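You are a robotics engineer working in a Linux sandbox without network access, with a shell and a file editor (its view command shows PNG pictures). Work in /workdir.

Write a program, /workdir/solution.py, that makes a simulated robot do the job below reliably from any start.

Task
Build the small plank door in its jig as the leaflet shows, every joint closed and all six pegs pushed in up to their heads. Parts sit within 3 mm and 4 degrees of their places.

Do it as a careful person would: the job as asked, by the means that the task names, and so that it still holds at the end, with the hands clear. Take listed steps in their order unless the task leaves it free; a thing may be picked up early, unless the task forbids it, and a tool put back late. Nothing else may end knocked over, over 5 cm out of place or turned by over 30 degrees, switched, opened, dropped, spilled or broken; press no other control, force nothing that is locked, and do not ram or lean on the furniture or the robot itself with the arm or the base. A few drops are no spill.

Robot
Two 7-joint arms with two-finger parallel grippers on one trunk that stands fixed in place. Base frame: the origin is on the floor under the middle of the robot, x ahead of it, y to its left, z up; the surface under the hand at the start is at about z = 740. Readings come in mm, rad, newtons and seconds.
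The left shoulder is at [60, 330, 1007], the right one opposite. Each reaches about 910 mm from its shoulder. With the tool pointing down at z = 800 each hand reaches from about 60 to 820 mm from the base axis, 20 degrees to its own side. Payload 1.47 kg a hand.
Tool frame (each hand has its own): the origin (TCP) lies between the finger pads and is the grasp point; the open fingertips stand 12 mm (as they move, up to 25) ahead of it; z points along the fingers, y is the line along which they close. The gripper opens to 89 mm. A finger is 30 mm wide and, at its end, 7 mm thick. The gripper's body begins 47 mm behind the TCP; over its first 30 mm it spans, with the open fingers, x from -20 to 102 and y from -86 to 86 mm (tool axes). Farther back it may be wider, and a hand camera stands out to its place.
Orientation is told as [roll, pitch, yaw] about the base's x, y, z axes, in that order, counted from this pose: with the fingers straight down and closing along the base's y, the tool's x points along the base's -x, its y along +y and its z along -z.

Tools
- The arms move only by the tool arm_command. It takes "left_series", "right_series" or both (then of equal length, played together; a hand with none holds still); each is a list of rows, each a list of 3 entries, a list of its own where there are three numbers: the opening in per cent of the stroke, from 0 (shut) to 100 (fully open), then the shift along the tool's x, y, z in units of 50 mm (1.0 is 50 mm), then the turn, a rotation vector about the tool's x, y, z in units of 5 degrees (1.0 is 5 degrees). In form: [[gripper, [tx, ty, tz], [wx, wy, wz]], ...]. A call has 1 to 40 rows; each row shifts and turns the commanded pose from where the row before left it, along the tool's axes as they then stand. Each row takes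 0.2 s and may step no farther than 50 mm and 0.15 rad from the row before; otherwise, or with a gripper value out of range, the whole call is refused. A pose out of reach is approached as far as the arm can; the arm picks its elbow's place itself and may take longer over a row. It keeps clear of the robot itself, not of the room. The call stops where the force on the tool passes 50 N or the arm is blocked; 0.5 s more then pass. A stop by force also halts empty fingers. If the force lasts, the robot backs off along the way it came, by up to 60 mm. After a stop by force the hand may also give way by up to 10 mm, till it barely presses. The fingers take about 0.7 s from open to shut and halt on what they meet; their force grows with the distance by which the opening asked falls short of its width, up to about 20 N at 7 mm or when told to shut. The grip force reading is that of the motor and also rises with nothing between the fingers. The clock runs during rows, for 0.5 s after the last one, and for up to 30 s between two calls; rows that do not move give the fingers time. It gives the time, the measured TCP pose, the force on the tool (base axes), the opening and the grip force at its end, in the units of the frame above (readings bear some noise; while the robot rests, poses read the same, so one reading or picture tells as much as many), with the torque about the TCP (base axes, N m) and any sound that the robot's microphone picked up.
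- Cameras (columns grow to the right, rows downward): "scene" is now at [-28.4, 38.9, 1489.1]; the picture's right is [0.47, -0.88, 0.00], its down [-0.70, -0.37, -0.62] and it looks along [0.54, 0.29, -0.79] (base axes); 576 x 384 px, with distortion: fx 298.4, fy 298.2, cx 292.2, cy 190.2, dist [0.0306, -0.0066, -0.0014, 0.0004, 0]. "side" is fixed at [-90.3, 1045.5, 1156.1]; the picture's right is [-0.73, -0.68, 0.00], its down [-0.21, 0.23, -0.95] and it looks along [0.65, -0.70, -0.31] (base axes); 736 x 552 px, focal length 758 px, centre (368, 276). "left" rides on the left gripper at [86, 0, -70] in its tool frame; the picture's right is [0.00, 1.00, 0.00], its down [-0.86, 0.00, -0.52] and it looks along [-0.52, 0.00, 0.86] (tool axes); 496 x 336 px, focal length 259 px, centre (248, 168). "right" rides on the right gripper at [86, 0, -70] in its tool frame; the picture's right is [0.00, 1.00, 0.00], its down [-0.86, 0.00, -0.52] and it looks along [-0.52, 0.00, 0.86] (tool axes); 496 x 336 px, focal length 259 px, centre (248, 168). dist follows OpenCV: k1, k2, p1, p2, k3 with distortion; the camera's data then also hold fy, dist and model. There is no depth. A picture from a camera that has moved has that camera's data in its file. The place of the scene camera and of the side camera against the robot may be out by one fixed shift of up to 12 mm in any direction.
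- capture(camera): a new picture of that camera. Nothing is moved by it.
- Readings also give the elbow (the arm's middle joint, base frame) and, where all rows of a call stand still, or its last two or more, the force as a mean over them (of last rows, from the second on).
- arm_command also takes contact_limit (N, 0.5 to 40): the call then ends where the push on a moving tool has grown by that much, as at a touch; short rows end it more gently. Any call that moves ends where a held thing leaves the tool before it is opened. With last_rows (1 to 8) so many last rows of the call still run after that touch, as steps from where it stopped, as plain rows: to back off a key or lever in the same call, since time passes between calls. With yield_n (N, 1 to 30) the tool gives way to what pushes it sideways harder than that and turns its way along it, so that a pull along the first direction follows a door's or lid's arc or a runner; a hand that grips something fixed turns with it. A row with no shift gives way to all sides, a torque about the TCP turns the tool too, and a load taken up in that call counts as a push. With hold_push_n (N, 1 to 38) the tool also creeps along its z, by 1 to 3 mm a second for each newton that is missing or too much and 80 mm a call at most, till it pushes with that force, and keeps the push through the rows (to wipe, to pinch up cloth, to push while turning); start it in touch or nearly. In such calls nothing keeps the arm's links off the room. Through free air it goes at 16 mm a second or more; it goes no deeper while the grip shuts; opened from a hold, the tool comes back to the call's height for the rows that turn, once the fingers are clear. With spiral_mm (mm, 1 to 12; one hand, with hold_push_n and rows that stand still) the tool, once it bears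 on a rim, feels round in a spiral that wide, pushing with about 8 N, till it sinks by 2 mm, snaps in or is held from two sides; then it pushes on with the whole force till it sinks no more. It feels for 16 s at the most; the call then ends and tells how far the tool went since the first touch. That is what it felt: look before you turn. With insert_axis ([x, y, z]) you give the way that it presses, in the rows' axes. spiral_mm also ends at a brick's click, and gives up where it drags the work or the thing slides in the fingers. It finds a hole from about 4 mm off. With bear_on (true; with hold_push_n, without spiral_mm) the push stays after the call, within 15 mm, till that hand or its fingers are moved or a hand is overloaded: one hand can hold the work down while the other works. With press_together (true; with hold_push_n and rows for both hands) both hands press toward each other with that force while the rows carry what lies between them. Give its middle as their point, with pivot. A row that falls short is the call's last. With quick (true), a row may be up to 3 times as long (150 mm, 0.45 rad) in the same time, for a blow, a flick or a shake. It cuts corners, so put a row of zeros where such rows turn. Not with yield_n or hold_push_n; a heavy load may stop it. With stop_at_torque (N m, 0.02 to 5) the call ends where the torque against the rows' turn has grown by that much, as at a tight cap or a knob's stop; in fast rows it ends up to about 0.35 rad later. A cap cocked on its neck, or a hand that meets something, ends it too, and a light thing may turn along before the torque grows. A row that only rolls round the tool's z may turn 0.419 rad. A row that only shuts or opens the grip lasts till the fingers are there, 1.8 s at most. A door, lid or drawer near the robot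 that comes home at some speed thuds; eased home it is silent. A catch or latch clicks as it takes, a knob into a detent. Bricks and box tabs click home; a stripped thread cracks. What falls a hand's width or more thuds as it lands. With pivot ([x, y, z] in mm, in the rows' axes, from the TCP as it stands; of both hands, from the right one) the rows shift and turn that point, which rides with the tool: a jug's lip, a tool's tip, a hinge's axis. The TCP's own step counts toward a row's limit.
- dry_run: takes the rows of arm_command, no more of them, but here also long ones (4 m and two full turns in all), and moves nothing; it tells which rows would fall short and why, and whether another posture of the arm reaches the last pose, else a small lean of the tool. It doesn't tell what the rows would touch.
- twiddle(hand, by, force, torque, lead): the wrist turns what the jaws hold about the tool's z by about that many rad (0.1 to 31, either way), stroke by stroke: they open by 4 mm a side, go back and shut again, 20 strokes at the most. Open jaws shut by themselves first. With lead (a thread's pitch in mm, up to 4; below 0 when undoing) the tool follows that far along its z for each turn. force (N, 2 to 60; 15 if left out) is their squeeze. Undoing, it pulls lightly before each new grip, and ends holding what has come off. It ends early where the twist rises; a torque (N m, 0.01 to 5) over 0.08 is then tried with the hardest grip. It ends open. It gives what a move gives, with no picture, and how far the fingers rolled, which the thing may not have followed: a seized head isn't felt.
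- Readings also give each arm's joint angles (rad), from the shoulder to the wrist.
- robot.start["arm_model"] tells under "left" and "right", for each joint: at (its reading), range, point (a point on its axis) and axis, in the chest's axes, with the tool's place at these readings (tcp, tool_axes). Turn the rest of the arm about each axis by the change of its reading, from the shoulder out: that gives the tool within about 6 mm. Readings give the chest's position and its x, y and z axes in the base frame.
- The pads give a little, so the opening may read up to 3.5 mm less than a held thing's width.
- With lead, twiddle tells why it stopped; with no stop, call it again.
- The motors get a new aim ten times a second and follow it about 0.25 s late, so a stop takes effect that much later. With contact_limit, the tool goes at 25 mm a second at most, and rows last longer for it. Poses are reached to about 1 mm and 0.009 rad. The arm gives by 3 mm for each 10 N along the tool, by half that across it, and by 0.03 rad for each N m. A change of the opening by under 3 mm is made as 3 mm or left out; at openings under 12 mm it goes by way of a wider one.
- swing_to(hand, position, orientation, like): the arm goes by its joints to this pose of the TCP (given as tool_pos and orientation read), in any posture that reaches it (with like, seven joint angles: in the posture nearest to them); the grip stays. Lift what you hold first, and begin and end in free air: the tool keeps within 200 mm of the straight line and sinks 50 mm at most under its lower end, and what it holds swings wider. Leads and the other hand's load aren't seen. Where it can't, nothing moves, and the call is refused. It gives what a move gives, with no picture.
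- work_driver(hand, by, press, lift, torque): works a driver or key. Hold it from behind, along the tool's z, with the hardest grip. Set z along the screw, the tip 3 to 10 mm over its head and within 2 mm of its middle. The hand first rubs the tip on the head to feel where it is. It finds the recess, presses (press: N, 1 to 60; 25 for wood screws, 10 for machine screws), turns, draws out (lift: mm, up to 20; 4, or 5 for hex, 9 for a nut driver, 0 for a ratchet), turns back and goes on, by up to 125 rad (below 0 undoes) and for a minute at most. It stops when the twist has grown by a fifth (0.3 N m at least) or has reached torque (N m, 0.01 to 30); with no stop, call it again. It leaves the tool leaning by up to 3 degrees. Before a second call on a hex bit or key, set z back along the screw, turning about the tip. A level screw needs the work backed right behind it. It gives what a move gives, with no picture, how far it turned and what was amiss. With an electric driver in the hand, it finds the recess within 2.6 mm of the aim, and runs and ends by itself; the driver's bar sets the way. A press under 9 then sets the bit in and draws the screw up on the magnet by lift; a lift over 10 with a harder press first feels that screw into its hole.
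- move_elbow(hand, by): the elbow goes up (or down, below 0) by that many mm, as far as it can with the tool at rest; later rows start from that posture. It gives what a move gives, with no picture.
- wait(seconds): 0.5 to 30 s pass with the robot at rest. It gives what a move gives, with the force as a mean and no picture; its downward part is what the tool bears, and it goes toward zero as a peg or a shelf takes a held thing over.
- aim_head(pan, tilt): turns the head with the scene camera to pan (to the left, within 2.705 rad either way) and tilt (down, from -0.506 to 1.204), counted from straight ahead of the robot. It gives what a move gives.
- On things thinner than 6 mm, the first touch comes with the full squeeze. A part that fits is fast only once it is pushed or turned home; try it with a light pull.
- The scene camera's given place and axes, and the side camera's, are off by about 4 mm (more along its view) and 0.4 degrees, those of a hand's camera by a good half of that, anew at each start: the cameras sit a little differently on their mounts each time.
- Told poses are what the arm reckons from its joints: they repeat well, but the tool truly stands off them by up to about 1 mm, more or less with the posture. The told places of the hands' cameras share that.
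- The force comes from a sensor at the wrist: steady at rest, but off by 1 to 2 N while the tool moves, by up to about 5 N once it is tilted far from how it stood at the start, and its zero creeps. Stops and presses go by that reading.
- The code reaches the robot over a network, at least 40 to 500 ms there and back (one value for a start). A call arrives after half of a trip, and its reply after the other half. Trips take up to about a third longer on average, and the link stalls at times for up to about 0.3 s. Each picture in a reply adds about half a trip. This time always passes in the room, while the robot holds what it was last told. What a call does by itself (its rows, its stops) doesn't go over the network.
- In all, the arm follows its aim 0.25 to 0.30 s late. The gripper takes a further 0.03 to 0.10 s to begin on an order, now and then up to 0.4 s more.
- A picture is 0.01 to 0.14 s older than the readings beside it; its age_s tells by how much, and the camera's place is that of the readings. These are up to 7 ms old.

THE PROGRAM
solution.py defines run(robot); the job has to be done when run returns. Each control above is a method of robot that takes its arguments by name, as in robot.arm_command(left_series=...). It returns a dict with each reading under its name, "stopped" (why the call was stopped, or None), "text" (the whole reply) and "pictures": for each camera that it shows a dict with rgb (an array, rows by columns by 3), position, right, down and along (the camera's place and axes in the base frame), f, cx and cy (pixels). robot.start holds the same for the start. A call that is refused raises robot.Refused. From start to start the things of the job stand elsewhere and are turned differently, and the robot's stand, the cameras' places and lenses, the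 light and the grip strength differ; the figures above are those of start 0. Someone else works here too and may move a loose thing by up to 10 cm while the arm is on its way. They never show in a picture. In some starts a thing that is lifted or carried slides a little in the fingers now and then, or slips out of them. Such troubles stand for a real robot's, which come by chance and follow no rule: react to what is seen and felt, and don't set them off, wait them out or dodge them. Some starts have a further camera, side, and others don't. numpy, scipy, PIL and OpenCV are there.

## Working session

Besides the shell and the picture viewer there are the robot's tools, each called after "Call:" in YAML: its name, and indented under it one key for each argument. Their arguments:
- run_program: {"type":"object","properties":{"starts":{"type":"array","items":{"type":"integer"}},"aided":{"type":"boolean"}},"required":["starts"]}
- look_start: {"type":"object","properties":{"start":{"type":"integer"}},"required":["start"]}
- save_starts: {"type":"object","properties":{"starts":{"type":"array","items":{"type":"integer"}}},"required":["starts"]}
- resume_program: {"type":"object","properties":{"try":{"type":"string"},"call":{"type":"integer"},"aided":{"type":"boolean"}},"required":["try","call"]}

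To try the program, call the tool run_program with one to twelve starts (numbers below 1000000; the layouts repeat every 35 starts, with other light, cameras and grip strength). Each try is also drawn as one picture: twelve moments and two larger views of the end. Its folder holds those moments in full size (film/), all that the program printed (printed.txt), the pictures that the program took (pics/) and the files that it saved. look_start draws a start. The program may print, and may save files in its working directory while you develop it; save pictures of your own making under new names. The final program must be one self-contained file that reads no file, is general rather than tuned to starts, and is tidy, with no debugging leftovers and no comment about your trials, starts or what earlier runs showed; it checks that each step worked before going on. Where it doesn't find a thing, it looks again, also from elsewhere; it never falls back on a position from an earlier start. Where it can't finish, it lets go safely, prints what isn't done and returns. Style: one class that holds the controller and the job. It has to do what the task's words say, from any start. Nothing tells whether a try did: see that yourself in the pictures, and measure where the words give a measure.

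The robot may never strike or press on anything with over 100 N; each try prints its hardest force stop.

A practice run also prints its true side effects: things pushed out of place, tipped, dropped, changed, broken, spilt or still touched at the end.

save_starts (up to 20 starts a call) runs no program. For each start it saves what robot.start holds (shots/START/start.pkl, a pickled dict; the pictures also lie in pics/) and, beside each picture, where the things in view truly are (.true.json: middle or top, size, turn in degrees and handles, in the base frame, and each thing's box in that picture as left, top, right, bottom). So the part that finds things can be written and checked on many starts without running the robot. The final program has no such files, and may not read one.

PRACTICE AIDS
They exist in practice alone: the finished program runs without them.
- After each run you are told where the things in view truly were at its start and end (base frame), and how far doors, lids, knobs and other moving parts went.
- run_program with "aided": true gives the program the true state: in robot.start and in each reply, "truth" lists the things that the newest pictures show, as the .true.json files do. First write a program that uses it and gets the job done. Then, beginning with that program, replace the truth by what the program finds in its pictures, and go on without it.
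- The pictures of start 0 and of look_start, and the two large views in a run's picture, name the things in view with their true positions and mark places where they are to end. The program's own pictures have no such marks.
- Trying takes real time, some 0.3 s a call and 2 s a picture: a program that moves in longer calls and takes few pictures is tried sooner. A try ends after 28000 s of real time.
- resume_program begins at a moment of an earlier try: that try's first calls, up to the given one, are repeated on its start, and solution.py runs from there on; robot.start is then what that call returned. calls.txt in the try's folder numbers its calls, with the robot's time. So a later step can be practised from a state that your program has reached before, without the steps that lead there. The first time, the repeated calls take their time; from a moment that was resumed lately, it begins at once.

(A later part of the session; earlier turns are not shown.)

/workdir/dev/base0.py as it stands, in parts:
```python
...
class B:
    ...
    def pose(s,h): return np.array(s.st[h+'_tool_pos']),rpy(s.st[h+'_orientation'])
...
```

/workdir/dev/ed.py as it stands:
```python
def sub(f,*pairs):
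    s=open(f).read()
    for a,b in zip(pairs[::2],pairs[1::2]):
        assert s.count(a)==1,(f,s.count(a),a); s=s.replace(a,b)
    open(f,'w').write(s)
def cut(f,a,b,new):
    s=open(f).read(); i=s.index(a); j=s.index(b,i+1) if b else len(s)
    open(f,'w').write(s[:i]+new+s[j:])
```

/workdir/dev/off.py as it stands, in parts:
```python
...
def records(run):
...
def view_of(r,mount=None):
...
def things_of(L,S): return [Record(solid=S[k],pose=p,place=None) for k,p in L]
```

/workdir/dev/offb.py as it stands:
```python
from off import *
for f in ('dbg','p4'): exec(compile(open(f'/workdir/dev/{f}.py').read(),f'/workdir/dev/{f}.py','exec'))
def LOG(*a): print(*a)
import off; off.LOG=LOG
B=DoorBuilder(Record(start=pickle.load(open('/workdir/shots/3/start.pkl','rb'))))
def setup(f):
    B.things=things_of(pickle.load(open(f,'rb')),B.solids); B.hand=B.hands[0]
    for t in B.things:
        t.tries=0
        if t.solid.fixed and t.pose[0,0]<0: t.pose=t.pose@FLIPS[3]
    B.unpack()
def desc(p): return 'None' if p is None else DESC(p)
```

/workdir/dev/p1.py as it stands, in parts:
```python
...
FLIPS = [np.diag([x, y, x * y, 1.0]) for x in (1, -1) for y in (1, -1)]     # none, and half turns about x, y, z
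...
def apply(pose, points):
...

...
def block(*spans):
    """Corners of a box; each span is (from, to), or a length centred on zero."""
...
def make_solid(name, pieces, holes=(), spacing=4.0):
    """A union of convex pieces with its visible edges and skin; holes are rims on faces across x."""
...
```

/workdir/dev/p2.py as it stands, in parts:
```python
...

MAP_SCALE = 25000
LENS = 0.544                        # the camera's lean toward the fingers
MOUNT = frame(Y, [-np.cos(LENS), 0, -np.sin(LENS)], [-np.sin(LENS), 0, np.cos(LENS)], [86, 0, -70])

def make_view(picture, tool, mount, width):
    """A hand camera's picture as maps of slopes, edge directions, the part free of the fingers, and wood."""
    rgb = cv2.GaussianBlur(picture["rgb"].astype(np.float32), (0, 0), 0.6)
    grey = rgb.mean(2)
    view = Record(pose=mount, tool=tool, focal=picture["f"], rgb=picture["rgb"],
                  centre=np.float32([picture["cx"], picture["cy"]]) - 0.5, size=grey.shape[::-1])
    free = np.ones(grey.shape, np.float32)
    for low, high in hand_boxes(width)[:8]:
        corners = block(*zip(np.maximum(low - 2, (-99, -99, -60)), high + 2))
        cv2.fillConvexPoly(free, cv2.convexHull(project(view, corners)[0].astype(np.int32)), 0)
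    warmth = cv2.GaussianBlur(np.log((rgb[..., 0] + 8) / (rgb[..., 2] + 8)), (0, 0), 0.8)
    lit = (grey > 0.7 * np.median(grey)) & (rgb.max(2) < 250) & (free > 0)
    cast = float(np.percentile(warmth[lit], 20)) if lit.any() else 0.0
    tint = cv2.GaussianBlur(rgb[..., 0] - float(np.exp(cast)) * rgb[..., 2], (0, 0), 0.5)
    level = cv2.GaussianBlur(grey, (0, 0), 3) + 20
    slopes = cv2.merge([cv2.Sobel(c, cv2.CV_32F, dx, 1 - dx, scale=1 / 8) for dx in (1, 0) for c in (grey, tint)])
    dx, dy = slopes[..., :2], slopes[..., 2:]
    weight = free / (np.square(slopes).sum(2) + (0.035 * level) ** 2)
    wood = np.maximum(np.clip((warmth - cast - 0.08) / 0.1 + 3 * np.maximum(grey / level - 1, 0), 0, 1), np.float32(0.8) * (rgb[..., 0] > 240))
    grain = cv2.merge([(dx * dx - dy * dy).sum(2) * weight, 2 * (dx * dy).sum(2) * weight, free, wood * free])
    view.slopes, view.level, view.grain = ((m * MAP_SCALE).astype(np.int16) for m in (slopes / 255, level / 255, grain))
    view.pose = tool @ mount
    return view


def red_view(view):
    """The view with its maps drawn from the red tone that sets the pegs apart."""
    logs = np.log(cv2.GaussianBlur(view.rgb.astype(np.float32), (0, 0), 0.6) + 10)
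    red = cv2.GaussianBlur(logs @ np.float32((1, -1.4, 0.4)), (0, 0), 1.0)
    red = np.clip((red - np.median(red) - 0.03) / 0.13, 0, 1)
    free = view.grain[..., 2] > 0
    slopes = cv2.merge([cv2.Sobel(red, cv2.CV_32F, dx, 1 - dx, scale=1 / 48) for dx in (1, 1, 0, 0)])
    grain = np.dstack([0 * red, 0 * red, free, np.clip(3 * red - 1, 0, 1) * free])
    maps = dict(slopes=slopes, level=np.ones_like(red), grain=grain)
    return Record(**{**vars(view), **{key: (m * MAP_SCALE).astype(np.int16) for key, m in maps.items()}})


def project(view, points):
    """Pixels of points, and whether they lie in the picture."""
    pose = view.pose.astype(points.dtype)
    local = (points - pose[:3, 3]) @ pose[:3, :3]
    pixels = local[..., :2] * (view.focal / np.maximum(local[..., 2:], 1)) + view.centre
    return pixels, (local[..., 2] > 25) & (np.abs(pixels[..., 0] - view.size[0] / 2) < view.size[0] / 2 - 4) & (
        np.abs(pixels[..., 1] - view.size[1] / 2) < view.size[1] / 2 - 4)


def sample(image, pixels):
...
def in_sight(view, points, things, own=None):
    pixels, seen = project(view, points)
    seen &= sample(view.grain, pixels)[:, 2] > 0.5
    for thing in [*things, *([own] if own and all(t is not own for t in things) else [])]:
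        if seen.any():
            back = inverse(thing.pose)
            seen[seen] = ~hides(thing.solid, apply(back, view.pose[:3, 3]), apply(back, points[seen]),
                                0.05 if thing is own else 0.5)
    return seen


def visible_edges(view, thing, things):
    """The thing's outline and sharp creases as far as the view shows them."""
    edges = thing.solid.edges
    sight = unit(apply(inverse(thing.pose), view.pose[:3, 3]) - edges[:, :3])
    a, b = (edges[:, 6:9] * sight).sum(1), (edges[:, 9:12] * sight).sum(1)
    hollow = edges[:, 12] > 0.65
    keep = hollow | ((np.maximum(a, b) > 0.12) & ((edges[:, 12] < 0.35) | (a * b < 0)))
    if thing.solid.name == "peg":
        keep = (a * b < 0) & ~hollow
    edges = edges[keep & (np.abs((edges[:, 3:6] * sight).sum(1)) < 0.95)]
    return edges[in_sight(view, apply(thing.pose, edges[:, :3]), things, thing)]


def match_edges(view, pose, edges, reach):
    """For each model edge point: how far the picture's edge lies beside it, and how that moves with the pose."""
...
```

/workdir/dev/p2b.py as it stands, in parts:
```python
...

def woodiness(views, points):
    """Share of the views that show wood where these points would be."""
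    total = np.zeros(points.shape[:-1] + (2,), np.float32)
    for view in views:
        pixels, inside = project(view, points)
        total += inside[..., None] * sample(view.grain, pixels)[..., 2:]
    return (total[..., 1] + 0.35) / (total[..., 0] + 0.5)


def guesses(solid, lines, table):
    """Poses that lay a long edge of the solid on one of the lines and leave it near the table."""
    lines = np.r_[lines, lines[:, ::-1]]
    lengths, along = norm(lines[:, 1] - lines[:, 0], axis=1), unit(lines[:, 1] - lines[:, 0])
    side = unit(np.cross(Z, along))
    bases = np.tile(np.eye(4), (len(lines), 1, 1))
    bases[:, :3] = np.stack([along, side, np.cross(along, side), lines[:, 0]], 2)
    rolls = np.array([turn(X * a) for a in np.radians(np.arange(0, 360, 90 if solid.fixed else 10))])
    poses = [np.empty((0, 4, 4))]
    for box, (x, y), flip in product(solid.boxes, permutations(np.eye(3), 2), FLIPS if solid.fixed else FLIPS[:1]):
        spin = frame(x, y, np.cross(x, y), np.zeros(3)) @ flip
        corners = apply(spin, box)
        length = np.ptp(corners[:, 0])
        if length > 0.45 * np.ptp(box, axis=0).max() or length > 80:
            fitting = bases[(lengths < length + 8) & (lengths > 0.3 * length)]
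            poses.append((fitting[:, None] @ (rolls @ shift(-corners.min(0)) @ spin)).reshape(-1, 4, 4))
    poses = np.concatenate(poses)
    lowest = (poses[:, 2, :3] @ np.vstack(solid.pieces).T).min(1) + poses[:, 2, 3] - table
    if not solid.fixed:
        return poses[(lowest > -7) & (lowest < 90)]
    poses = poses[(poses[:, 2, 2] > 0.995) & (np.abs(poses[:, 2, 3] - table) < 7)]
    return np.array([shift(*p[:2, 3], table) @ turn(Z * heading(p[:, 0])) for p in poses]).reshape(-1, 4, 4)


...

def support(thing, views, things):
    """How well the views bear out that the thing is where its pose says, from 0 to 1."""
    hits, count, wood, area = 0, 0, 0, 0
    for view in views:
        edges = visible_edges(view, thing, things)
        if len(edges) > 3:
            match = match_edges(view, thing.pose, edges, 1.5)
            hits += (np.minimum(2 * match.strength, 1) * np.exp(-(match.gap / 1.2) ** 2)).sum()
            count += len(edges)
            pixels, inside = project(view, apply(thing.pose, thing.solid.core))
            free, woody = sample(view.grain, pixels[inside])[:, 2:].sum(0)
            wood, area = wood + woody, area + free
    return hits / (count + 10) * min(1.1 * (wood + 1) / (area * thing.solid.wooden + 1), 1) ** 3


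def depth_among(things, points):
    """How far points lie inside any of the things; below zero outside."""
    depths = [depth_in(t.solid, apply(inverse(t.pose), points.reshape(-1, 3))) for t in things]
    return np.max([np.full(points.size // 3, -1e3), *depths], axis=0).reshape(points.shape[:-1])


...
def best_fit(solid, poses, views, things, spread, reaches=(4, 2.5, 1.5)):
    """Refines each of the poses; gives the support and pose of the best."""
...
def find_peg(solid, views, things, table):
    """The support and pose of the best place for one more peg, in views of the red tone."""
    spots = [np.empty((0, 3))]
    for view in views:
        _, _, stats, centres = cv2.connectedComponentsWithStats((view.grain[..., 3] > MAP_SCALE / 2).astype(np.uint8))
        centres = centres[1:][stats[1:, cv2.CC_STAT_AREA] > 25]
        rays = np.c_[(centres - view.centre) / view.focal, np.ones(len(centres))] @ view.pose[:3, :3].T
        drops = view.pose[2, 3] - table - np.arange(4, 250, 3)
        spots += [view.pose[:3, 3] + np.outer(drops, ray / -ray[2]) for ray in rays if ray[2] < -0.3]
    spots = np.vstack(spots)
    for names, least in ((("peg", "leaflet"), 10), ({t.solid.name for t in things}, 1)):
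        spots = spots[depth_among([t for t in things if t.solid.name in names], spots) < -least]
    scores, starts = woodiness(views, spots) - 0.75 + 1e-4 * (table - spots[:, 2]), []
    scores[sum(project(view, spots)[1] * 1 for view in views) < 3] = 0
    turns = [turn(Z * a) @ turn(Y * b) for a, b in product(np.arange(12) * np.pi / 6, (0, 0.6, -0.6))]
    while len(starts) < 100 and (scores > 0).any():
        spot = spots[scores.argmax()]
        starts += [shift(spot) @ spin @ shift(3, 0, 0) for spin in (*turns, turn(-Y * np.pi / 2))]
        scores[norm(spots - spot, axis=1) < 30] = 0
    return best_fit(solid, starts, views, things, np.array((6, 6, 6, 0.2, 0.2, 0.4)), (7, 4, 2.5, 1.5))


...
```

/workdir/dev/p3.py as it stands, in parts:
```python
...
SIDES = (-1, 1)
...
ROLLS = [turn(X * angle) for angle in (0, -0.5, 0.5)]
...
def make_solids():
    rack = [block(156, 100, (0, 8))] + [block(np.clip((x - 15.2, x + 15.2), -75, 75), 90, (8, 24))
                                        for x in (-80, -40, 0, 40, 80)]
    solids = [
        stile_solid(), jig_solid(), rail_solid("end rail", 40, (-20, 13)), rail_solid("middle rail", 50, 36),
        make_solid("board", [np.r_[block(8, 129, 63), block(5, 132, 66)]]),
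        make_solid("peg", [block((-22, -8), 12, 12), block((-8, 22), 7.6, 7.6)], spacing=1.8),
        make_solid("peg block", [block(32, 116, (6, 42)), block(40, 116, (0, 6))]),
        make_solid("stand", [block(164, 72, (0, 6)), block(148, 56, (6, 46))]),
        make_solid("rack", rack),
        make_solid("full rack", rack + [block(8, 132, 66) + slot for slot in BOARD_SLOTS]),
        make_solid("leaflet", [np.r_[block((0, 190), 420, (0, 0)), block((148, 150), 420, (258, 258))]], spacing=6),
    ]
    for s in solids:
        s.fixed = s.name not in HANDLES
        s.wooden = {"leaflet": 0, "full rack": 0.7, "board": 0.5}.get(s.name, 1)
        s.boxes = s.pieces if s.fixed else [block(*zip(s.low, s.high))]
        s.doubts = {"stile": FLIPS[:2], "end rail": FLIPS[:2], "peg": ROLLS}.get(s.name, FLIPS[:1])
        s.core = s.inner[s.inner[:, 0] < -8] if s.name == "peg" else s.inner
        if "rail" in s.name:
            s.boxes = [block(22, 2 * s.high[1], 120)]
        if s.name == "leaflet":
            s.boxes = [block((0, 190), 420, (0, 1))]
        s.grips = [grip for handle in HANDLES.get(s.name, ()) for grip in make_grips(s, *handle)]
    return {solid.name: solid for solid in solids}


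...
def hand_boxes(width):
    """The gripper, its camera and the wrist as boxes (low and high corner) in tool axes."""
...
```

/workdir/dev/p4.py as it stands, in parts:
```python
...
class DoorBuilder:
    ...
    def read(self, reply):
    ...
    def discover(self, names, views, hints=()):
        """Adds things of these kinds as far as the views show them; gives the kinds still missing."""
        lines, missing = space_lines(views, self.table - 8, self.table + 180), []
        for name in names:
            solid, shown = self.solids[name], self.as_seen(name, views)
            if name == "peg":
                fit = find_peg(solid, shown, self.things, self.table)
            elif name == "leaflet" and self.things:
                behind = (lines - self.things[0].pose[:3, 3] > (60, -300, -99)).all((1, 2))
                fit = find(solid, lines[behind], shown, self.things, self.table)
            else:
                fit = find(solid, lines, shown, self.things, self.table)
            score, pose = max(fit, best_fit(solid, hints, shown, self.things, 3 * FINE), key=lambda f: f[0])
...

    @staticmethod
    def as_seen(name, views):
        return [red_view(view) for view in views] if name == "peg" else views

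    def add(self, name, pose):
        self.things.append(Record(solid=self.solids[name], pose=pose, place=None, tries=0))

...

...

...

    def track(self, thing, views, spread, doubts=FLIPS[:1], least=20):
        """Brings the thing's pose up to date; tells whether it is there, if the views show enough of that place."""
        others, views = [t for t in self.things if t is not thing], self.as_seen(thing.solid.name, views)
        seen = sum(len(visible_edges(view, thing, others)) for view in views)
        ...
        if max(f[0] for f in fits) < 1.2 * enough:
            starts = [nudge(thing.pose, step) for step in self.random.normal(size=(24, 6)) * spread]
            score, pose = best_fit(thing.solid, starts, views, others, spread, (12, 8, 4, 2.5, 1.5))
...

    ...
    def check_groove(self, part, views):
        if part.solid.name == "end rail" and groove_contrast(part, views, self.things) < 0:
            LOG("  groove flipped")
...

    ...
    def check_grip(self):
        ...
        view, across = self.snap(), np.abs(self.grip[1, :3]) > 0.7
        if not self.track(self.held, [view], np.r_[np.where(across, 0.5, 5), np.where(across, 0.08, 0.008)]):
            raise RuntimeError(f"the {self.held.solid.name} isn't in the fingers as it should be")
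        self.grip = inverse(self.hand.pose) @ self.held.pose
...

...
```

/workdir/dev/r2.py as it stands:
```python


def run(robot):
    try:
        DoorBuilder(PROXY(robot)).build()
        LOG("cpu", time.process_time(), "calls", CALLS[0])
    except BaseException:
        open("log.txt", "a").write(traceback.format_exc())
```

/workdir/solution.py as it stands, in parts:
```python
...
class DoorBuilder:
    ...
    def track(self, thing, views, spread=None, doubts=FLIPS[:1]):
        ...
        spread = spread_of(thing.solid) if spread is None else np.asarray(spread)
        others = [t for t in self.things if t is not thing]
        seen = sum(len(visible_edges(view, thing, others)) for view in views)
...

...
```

View /workdir/view/a.png

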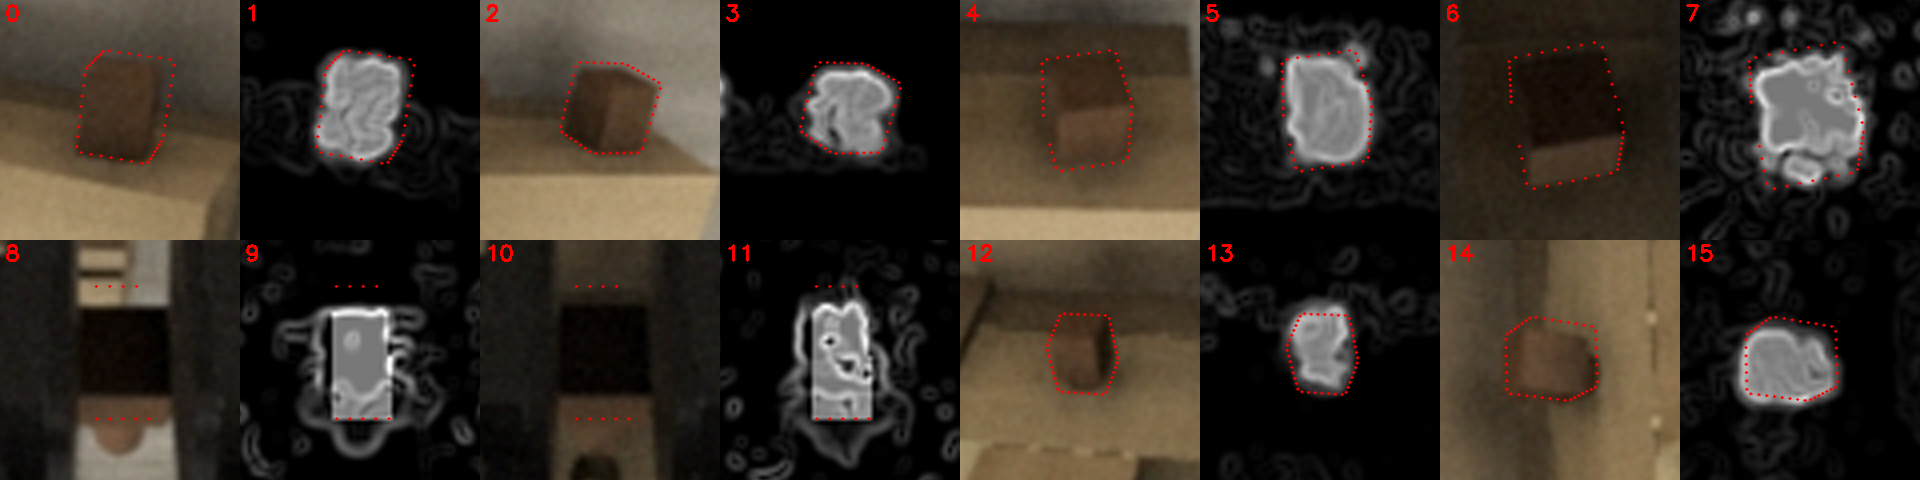

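```bash
cd /workdir/dev; python3 - <<'E'
from ed import *
cut('p2.py','def red_view','def project(','')
sub('p2.py','''    if thing.solid.name == "peg":
        keep = (a * b < 0) & ~hollow
''','')
cut('p2.py','    for low, high in hand_boxes(width)[:8]:','    warmth =','''    for (low, high), side in product(hand_boxes(width)[:4], SIDES):
        corners = block(*zip(np.maximum(low - 2, (-99, width / 2 - 1.5, -60)), high + 2)) * (1, side, 1)
        cv2.fillConvexPoly(free, cv2.convexHull(project(view, corners)[0].astype(np.int32)), 0)
''')
cut('p2.py','    wood = np.maximum(','    view.pose = tool @ mount','''    grain = [(dx * dx - dy * dy).sum(2) * weight, 2 * (dx * dy).sum(2) * weight, free]
    wood = np.maximum((warmth - cast - 0.08) / 0.1 + 3 * np.maximum(grey / level - 1, 0), 0.8 * (rgb[..., 0] > 240))
    red = cv2.GaussianBlur(np.log(rgb + 10) @ np.float32((1, -1.4, 0.4)), (0, 0), 1.2)
    tones = [free * np.clip(tone, 0, 1) for tone in (1, wood, (red - np.median(red) - 0.06) / 0.04)]
    view.slopes, view.level, view.grain, view.tones = (
        (m * MAP_SCALE).astype(np.int16) for m in (slopes / 255, level / 255, np.dstack(grain), np.dstack(tones)))
''')
sub('p2.py','''the part free of the fingers, and wood."""''','''the part free of the fingers, and tones."""''',
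'MAP_SCALE = 25000\n','MAP_SCALE = 25000\nFREE, WOOD, RED = range(3)          # the layers of a view\'s tones; only pegs are red\n',
'seen &= sample(view.grain, pixels)[:, 2] > 0.5','seen &= sample(view.tones, pixels)[:, FREE] > 0.5')
cut('p2b.py','def woodiness','def guesses','''def tone_share(views, points, tone=WOOD):
    """Share of the views that show this tone where the points would be."""
    total = np.zeros(points.shape, np.float32)
    for view in views:
        pixels, inside = project(view, points)
        total += inside[..., None] * sample(view.tones, pixels)
    return (total[..., tone] + 0.35) / (total[..., FREE] + 0.5)


''')
cut('p2b.py','def support','def depth_among','''def support(thing, views, things):
    """How well the views bear out that the thing is where its pose says, from 0 to 1."""
    hits, count, tones, peg = 0, 0, np.zeros(3), thing.solid.name == "peg"
    inner = apply(thing.pose, thing.solid.inner)
    for view in views:
        edges = visible_edges(view, thing, things)
        if len(edges) > 3:
            match = match_edges(view, thing.pose, edges, 1.5)
            hits += (np.minimum(2 * match.strength, 1) * np.exp(-(match.gap / 1.2) ** 2)).sum()
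            count += len(edges)
            pixels, inside = project(view, inner)
            tones += sample(view.tones, pixels[in_sight(view, inner, things) if peg else inside]).sum(0)
    share = (tones[RED if peg else WOOD] + 1) / (tones[FREE] * thing.solid.wooden + 1)
    return (hits + 0.35 * peg * (count - hits)) / (count + 10) * min(1.1 * share, 1) ** 3


''')
s=open('p2b.py').read().replace('woodiness(views, spots) - 0.75','tone_share(views, spots, RED) - 0.55').replace('woodiness(','tone_share(').replace('view.grain[..., 3] > MAP','view.tones[..., RED] > MAP').replace(', in views of the red tone.',', found by its red tone.')
open('p2b.py','w').write(s)
sub('p4.py','''            solid, shown = self.solids[name], self.as_seen(name, views)
''','''            solid = self.solids[name]
''','''    @staticmethod
    def as_seen(name, views):
        return [red_view(view) for view in views] if name == "peg" else views

''','','''others, views = [t for t in self.things if t is not thing], self.as_seen(thing.solid.name, views)''','''others = [t for t in self.things if t is not thing]''',
'''doubts=FLIPS[:1], least=20):''','''doubts=FLIPS[:1], least=20, scatter=1):''','''size=(24, 6)) * spread]''','''size=(24, 6)) * spread * scatter]''',
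'''        if not self.track(self.held, [view], np.r_[np.where(across, 0.5, 5), np.where(across, 0.08, 0.008)]):
''','''        spread = np.r_[np.where(across, 0.3, 1 if self.held.solid.name == "peg" else 2), np.where(across, 0.03, 0.004)]
        edge_on = self.hand.width < 10
        if not edge_on and not self.track(self.held, [view], spread, scatter=3.5):
''')
s=open('p4.py').read().replace(', shown, self.things',', views, self.things'); open('p4.py','w').write(s)
sub('p3.py','''        s.core = s.inner[s.inner[:, 0] < -8] if s.name == "peg" else s.inner
''','''        s.core = s.inner
        if s.name == "peg":
            s.inner = (s.skin[:, :3] - 1.5 * s.skin[:, 3:])[::2]
            s.core = s.inner[s.inner[:, 0] < -11]
''')
E
cat > t12.py <<'E'
from offb import *
D=[]
for run,idx in (('013_start5',(9,10,11,12,13,14,15)),('012_start28',(55,56,57,58,59))):
    R=records(run); D.append((things_of(R[idx[-1]]['things'],B.solids),[view_of(R[i]) for i in idx]))
for W in (11.4,12):
  for L in (10,11,12,13,14):
    s=make_solid("peg",[block((-8-L,-8),W,W),block((-8,8+L),7.6,7.6)],spacing=1.8); s.wooden=1; s.core=s.inner[s.inner[:,0]<-11]; out=[]
    for T,V in D:
        for t in T:
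            if t.solid.name=='peg' and project(V[0],t.pose[:3,3])[1]:
                sc,p=best_fit(s,[t.pose@r for r in ROLLS],V,[x for x in T if x is not t],np.array((3,1,1,.3,.02,.02))); out.append((sc,p[0,3]))
    print(W,L,np.array(out).T.ravel(),np.mean(out,0)[0].round(3))
E
python3 t12.py
```

```text
11.4 10 [  0.6    0.63   0.63   0.52   0.47   0.61 419.82 419.72 419.98 420.38 420.36 420.7 ] 0.578
11.4 11 [  0.62   0.63   0.65   0.48   0.51   0.6  419.92 419.78 419.99 420.35 420.48 420.8 ] 0.579
11.4 12 [  0.65   0.66   0.68   0.59   0.5    0.62 419.49 419.51 419.84 420.3  420.28 420.36] 0.617
11.4 13 [  0.74   0.75   0.75   0.57   0.62   0.75 419.42 419.36 419.4  420.27 419.82 419.98] 0.698
11.4 14 [  0.75   0.75   0.77   0.57   0.62   0.78 420.13 420.07 420.03 420.4  420.53 420.82] 0.707
12 10 [  0.58   0.6    0.62   0.43   0.47   0.59 419.75 419.72 419.97 420.25 420.32 420.57] 0.549
12 11 [  0.58   0.61   0.64   0.45   0.5    0.62 419.84 419.7  419.96 420.26 420.38 420.68] 0.566
12 12 [  0.64   0.64   0.66   0.53   0.5    0.6  419.28 419.3  419.66 420.17 420.19 420.06] 0.594
12 13 [  0.69   0.7    0.73   0.48   0.58   0.74 419.55 419.42 419.48 420.12 419.88 420.07] 0.655
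12 14 [  0.69   0.69   0.72   0.49   0.57   0.74 420.28 420.23 420.12 420.34 420.52 420.9 ] 0.65
```

```bash
cd /workdir; ls dev runs; wc -l dev/p*.py dev/dbg.py dev/r2.py; cat dev/build.sh; cat dev/conf.json
```

```text
dev:
base0.py
build.sh
c1.py
c2.py
conf.json
dbg.py
e1.py
e2.py
e3.py
ed.py
fitdims.py
meas.py
meas2.py
off.py
offb.py
p1.py
p2.py
p2b.py
p3.py
p3b.py
p4.py
p4_old.py
r1.py
r2.py
r3.py
show.py
t1.py
t10.py
t11.py
t12.py
t2.py
t3.py
t4.py
t5.py
t6.py
t7.py
t8.py
t9.py

runs:
001_start0
004_start1
005_start1
006_start1
007_start0
007_start4
008_start0
008_start11
008_start19
008_start21
008_start23
008_start25
008_start28
008_start3
008_start34
008_start4
008_start7
008_start8
009_start0
009_start19
010_start0
010_start19
010_start21
010_start23
010_start25
010_start28
010_start3
010_start34
010_start4
010_start8
011_start28
011_start5
012_start28
012_start5
013_start5
014_start5
   163 dev/p1.py
   144 dev/p2.py
   209 dev/p2b.py
   126 dev/p3.py
    77 dev/p3b.py
   846 dev/p4.py
   646 dev/p4_old.py
    52 dev/dbg.py
     8 dev/r2.py
  2271 total
cd /workdir/dev; cat p1.py p3.py p3b.py p2.py p2b.py dbg.py p4.py ${1:-r2.py} > ../solution.py; python3 -c "import sys; sys.path.insert(0,'..'); import solution"
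{"limit": 200, "text": 1}
```

```bash
cd /workdir; cat dev/p1.py dev/p3.py
```

```text
"""Builds the small plank door in its jig: stile, rails, boards, top stile, pegs.

Lengths are in mm, angles in rad, and poses are 4 x 4 matrices in the base frame. Each thing is
modelled as it stands in the finished door: x through the door, y along the jig, z up.
"""
from bisect import bisect_left
from contextlib import suppress
from functools import lru_cache
from heapq import heappop, heappush
from itertools import combinations, islice, permutations, product
from types import SimpleNamespace as Record

import cv2
import numpy as np
from scipy.spatial import ConvexHull, cKDTree
from scipy.spatial.transform import Rotation

X, Y, Z = np.eye(3)
norm = np.linalg.norm
FLIPS = [np.diag([x, y, x * y, 1.0]) for x in (1, -1) for y in (1, -1)]     # none, and half turns about x, y, z


# ---------------------------------------------------------------- poses

def shift(*offset):
    pose = np.eye(4)
    pose[:3, 3] = np.ravel(offset)
    return pose


def turn(vector):
    pose = np.eye(4)
    pose[:3, :3] = cv2.Rodrigues(np.asarray(vector, float))[0]
    return pose


def frame(x, y, z, origin):
    pose = np.eye(4)
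    pose[:3] = np.column_stack([x, y, z, origin])
    return pose


def inverse(pose):
    return frame(*pose[:3, :3], -pose[:3, 3] @ pose[:3, :3])


def apply(pose, points):
    return np.asarray(points) @ pose[:3, :3].T + pose[:3, 3]


def unit(vector):
    return vector / np.maximum(norm(vector, axis=-1, keepdims=True), 1e-9)


def offset(a, b):
    """Shift and turn that lead from pose a to pose b, in a's axes."""
    step = inverse(a) @ b
    return np.r_[step[:3, 3], Rotation.from_matrix(step[:3, :3]).as_rotvec()]


def nudge(pose, step):
    return pose @ shift(step[:3]) @ turn(step[3:])


def heading(vector):
    return np.arctan2(vector[1], vector[0])


def upright(pose):
    """The pose rolled about its x axis till its y axis is level."""
    y = unit(np.cross(Z, pose[:3, 0]) + 1e-3 * pose[:3, 1])
    return frame(pose[:3, 0], y, np.cross(pose[:3, 0], y), pose[:3, 3])


def placed(pose, origin):
    return frame(*pose[:3, :3].T, origin)


# ---------------------------------------------------------------- solids

def block(*spans):
    """Corners of a box; each span is (from, to), or a length centred on zero."""
    return np.array(list(product(*[s if np.ndim(s) else (-s / 2, s / 2) for s in spans])), float)


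def depth_in(solid, points):
    """How far points, in the solid's axes, lie inside it; below zero outside."""
    x, y, z = ((solid.high - solid.low) / 2 - np.abs(points - (solid.high + solid.low) / 2)).T
    depth = np.minimum(np.minimum(x, y), z)
    near = depth > -15
    depth[near] = -(solid.normals @ points[near].T + solid.levels[:, None]).reshape(*solid.layout, -1).max(1).min(0)
    return depth


def piece_faces(corners):
    equations = ConvexHull(corners).equations
    return equations[np.unique(equations.round(4) + 0.0, axis=0, return_index=True)[1]]


def piece_edges(corners, faces, spacing):
    """Rows of point, direction and the two face normals along the edges of a convex piece."""
    on_face = np.abs(corners @ faces[:, :3].T + faces[:, 3]) < 1e-4
    for i, j in combinations(range(len(faces)), 2):
        ends = corners[on_face[:, i] & on_face[:, j]]
        if len(ends) >= 2:
            direction = unit(np.cross(faces[i, :3], faces[j, :3]))
            a, b = ends[np.argsort(ends @ direction)[[0, -1]]]
            count = int(round(norm(b - a) ** 0.75 * 2 / spacing))
            for k in range(count):
                yield np.r_[a + (b - a) * (k + 0.5) / count, direction, faces[i, :3], faces[j, :3]]


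def piece_skin(corners, faces, spacing):
    """Rows of point and normal spread over the faces of a convex piece."""
    for face in faces:
        u = unit(np.cross(face[:3], np.eye(3)[np.argmin(np.abs(face[:3]))]))
        axes = np.array([u, np.cross(face[:3], u)])
        flat = corners[np.abs(corners @ face[:3] + face[3]) < 1e-4] @ axes.T
        ticks = [np.linspace(a, b, 2 * max(1, round((b - a) / spacing)) + 1)[1::2]
                 for a, b in zip(flat.min(0), flat.max(0))]
        points = np.stack(np.meshgrid(*ticks), -1).reshape(-1, 2) @ axes - face[:3] * face[3]
        points = points[(points @ faces[:, :3].T + faces[:, 3]).max(1) < 1e-3]
        yield np.c_[points, np.tile(face[:3], (len(points), 1))]


def make_solid(name, pieces, holes=(), spacing=4.0):
    """A union of convex pieces with its visible edges and skin; holes are rims on faces across x."""
    faces = [piece_faces(p) for p in pieces]
    most = max(map(len, faces))
    planes = np.vstack([f[np.arange(most) % len(f)] for f in faces])
    corners = np.vstack(pieces)
    solid = Record(name=name, pieces=pieces, normals=planes[:, :3], levels=planes[:, 3],
                   layout=(len(pieces), most), low=corners.min(0), high=corners.max(0))
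    edges = np.array([e for p, f in zip(pieces, faces) for e in piece_edges(p, f, spacing)])
    across = np.cross(edges[:, 3:6], edges[:, 6:9])
    filled = np.mean([depth_in(solid, edges[:, :3] + 0.1 * (np.cos(a) * edges[:, 6:9] + np.sin(a) * across)) > 0
                      for a in (np.arange(24) + 0.5) * np.pi / 12], axis=0)
    edges = np.c_[edges, filled][(np.abs(filled - 0.5) > 0.03) & (filled < 0.9)]
    rims = [np.r_[c + HOLE_RADIUS * (np.cos(a) * Y + np.sin(a) * Z), np.cos(a) * Z - np.sin(a) * Y,
                  np.sign(c[0]) * X, np.sign(c[0]) * X, 0.25]
            for c in holes for a in np.arange(10) * np.pi / 5]
    solid.edges = np.vstack([edges, *rims])
    skin = np.vstack([s for p, f in zip(pieces, faces) for s in piece_skin(p, f, 1.6 * spacing)])
    solid.skin = skin[depth_in(solid, skin[:, :3] + 0.1 * skin[:, 3:]) < 0]
    solid.inner = (solid.skin[:, :3] - 3 * solid.skin[:, 3:])[::3]
    solid.cloud = np.vstack([corners, edges[:, :3], solid.skin[:, :3]])
    return solid


def hides(solid, eye, points, slack=0.05):
    """Which of the sight lines from the eye to the points, all in the solid's axes, it cuts."""
    rays = points - eye
    rays[np.abs(rays) < 1e-9] = 1e-9
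    a, b = (solid.low + slack - eye) / rays, (solid.high - slack - eye) / rays
    cut = np.maximum(np.minimum(a, b).max(1), 0) < np.minimum(np.maximum(a, b).min(1), 1)
    if cut.any():
        rate = (solid.normals @ rays[cut].T + 3e-10).reshape(*solid.layout, -1)
        at = -(solid.normals @ eye + solid.levels + slack).reshape(*solid.layout, 1) / rate
        enter = np.maximum(np.where(rate < 0, at, 0).max(1), 0)
        cut[cut] = (enter < np.minimum(np.where(rate > 0, at, 1).min(1), 1)).any(0)
    return cut


# ---------------------------------------------------------------- the parts

SIDES = (-1, 1)
HOLE_RADIUS = 4.5
BOARD_SLOTS = [(x, 0, 41) for x in (-60, -20, 20, 60)]
PEG_SLOTS = [(-8, y, 27) for y in (-38, 0, 38)]
ROLLS = [turn(X * angle) for angle in (0, -0.5, 0.5)]
JOINTS = (-165.0, 0.0, 165.0)       # along a stile


HANDLES = {                         # where a part can be held: a box, the axis across which, and how unwelcome
    "stile": [(block(22, 400, 40), 0, 0), (block(22, 400, 40), 2, 0.5)],
    "end rail": [(block(22, 40, 120), 1, 0), (block(22, 40, 120), 0, 0.2), (block(7.8, 25.8, 196), 1, 0.5)],
    "middle rail": [(block(22, 50, 120), 1, 0), (block(22, 50, 120), 0, 0.2), (block(7.8, 35.8, 196), 1, 0.5)],
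    "board": [(block(8, 130, 64), 0, 0), (block(6, 130, 66), 2, 0.5)],
    "peg": [(block((-22, -8), 12, 12), 1, 0)],
}


def stile_solid():
    pieces = [block((4.3 * s, 11 * s), 400, 40) for s in SIDES]
    pieces += [block(8.6, (178.3 * s, 200 * s), 40) for s in SIDES]
    pieces += [block(8.6, (18.3 * s, 151.7 * s), (-20, 13)) for s in SIDES]
    return make_solid("stile", pieces, [np.array([11.0 * s, y, -3]) for s in SIDES for y in JOINTS])


def rail_solid(name, width, core):
    pieces = [block((4.6 * s, 11 * s), width, 120) for s in SIDES] + [block(9.2, core, 120)]
    pieces.append(np.r_[block(7.8, width - 14.2, 192), block(4.5, width - 18, 198)])
    return make_solid(name, pieces, [np.array([3.9 * s, 0, 83.0 * t]) for s in SIDES for t in SIDES])


def jig_solid():
    pieces = [block(84, 444, (0, 14)), block(23, 402, (14, 30))]
    pieces += [np.r_[block((11.5 * s, 28 * s), (63 * t, 113 * t), (14, 49)),
                     block((14.5 * s, 28 * s), (63 * t, 113 * t), (54, 54))] for s in SIDES for t in SIDES]
    pieces += [np.r_[block(32, (200.7 * t, 218 * t), (14, 47)), block(32, (203.7 * t, 218 * t), (52, 52))]
               for t in SIDES]
    return make_solid("jig", pieces)


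def make_solids():
    rack = [block(156, 100, (0, 8))] + [block(np.clip((x - 15.2, x + 15.2), -75, 75), 90, (8, 24))
                                        for x in (-80, -40, 0, 40, 80)]
    solids = [
        stile_solid(), jig_solid(), rail_solid("end rail", 40, (-20, 13)), rail_solid("middle rail", 50, 36),
        make_solid("board", [np.r_[block(8, 129, 63), block(5, 132, 66)]]),
        make_solid("peg", [block((-22, -8), 12, 12), block((-8, 22), 7.6, 7.6)], spacing=1.8),
        make_solid("peg block", [block(32, 116, (6, 42)), block(40, 116, (0, 6))]),
        make_solid("stand", [block(164, 72, (0, 6)), block(148, 56, (6, 46))]),
        make_solid("rack", rack),
        make_solid("full rack", rack + [block(8, 132, 66) + slot for slot in BOARD_SLOTS]),
        make_solid("leaflet", [np.r_[block((0, 190), 420, (0, 0)), block((148, 150), 420, (258, 258))]], spacing=6),
    ]
    for s in solids:
        s.fixed = s.name not in HANDLES
        s.wooden = {"leaflet": 0, "full rack": 0.7, "board": 0.5}.get(s.name, 1)
        s.boxes = s.pieces if s.fixed else [block(*zip(s.low, s.high))]
        s.doubts = {"stile": FLIPS[:2], "end rail": FLIPS[:2], "peg": ROLLS}.get(s.name, FLIPS[:1])
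        s.core = s.inner
        if s.name == "peg":
            s.inner = (s.skin[:, :3] - 1.5 * s.skin[:, 3:])[::2]
            s.core = s.inner[s.inner[:, 0] < -11]
        if "rail" in s.name:
            s.boxes = [block(22, 2 * s.high[1], 120)]
        if s.name == "leaflet":
            s.boxes = [block((0, 190), 420, (0, 1))]
        s.grips = [grip for handle in HANDLES.get(s.name, ()) for grip in make_grips(s, *handle)]
    return {solid.name: solid for solid in solids}


def make_grips(solid, box, axis, price):
    """Holds on a box across one axis: for each way to turn the tool, its poses in the solid's axes and their faults."""
    low, high = box.min(0), box.max(0)
    width, across = (high - low)[axis], np.roll(np.eye(3), -axis, axis=0)
    ticks = [np.linspace(a - 10, b + 10, 15) if b - a < 70 else np.linspace(a, b, 13) for a, b in zip(low, high)]
    ticks[axis] = [(low + high)[axis] / 2]
    tips = np.array(list(product(*ticks)))
    pad = np.array(list(product(np.arange(-14, 15, 2), [0], np.arange(-29, 0, 2))))
    weight = 7e-6 * sum(ConvexHull(piece).volume for piece in solid.pieces)
    for side, angle in product(SIDES, np.radians(np.arange(0, 360, 10))):
        ahead = np.cos(angle) * across[1] + np.sin(angle) * across[2]
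        tool = frame(np.cross(side * across[0], ahead), side * across[0], ahead, np.zeros(3))
        spots = tips[:, None] + apply(tool, pad)
        touching = ((spots >= low) & (spots <= high)).all(2)
        count = touching.sum(1)
        middle = touching @ pad / np.maximum(count, 1)[:, None]
        radius = np.sqrt(np.abs(touching @ np.square(pad).sum(1) / np.maximum(count, 1) - np.square(middle).sum(1)) + 1)
        fault = price + 60 / np.maximum(count, 1) + weight * norm(tips + apply(tool, middle), axis=1) / (13 * radius)
        order = [i for i in np.argsort(fault) if count[i] >= 18 and fault[i] < 5]
        yield Record(tool=tool, width=width, origins=tips[order] - fingertip(width) * ahead, faults=fault[order])


def fingertip(width):
    """How far the fingertips stand ahead of the TCP at this opening."""
    return np.interp(width, (0, 22, 40, 50, 62, 75, 89), (24.2, 25, 24, 22.8, 20.5, 17, 12))


@lru_cache(256)
def hand_boxes(width):
    """The gripper, its camera and the wrist as boxes (low and high corner) in tool axes."""
    tip, half = fingertip(width), width / 2
    finger = [((-15, half, tip - 18), (15, half + 7, tip)),
              ((-15, half, tip - 48), (15, half + 13, tip - 18)),
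              ((-15, half - 4, tip - 58), (15, half + 28, tip - 45)),
              ((-12, half - 10, tip - 100), (12, min(half + 52, 87), tip - 55))]
    body = [((-26, -52, -90), (26, 52, -47)), ((-35, -50, -150), (35, 50, -90)),
            ((-57, -18, -119), (-30, 18, -83)), ((-46, -52, -290), (46, 52, -150)),
            ((72, -22, -102), (106, 22, -64)), ((30, -10, -128), (80, 10, -92))]
    return np.sort(np.r_[finger, np.multiply(finger, (1, -1, 1)), body], axis=1)


def hand_extent(pose, width, direction):
    """How far the hand reaches in a direction of the base frame."""
    return (hand_boxes(width) * (direction @ pose[:3, :3])).max(1).sum(1).max() + direction @ pose[:3, 3]


def hand_room(pose, width, cloud, most=8):
    """How far the hand keeps off the points, up to the most that matters."""
    low, high = hand_boxes(width).transpose(1, 2, 0)[..., None]
    x, y, z = local = pose[:3, :3].T @ cloud.T - (pose[:3, 3] @ pose[:3, :3])[:, None]
    near = (np.abs(x) < 15 + most) & (z < 25 + most) | (np.abs(x - 25) < 82 + most) & (z < most - 47)
    local = local[:, None, near & (np.abs(y) < 87 + most)]
    return np.maximum(low - local, local - high).max(0).min(initial=most)
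```

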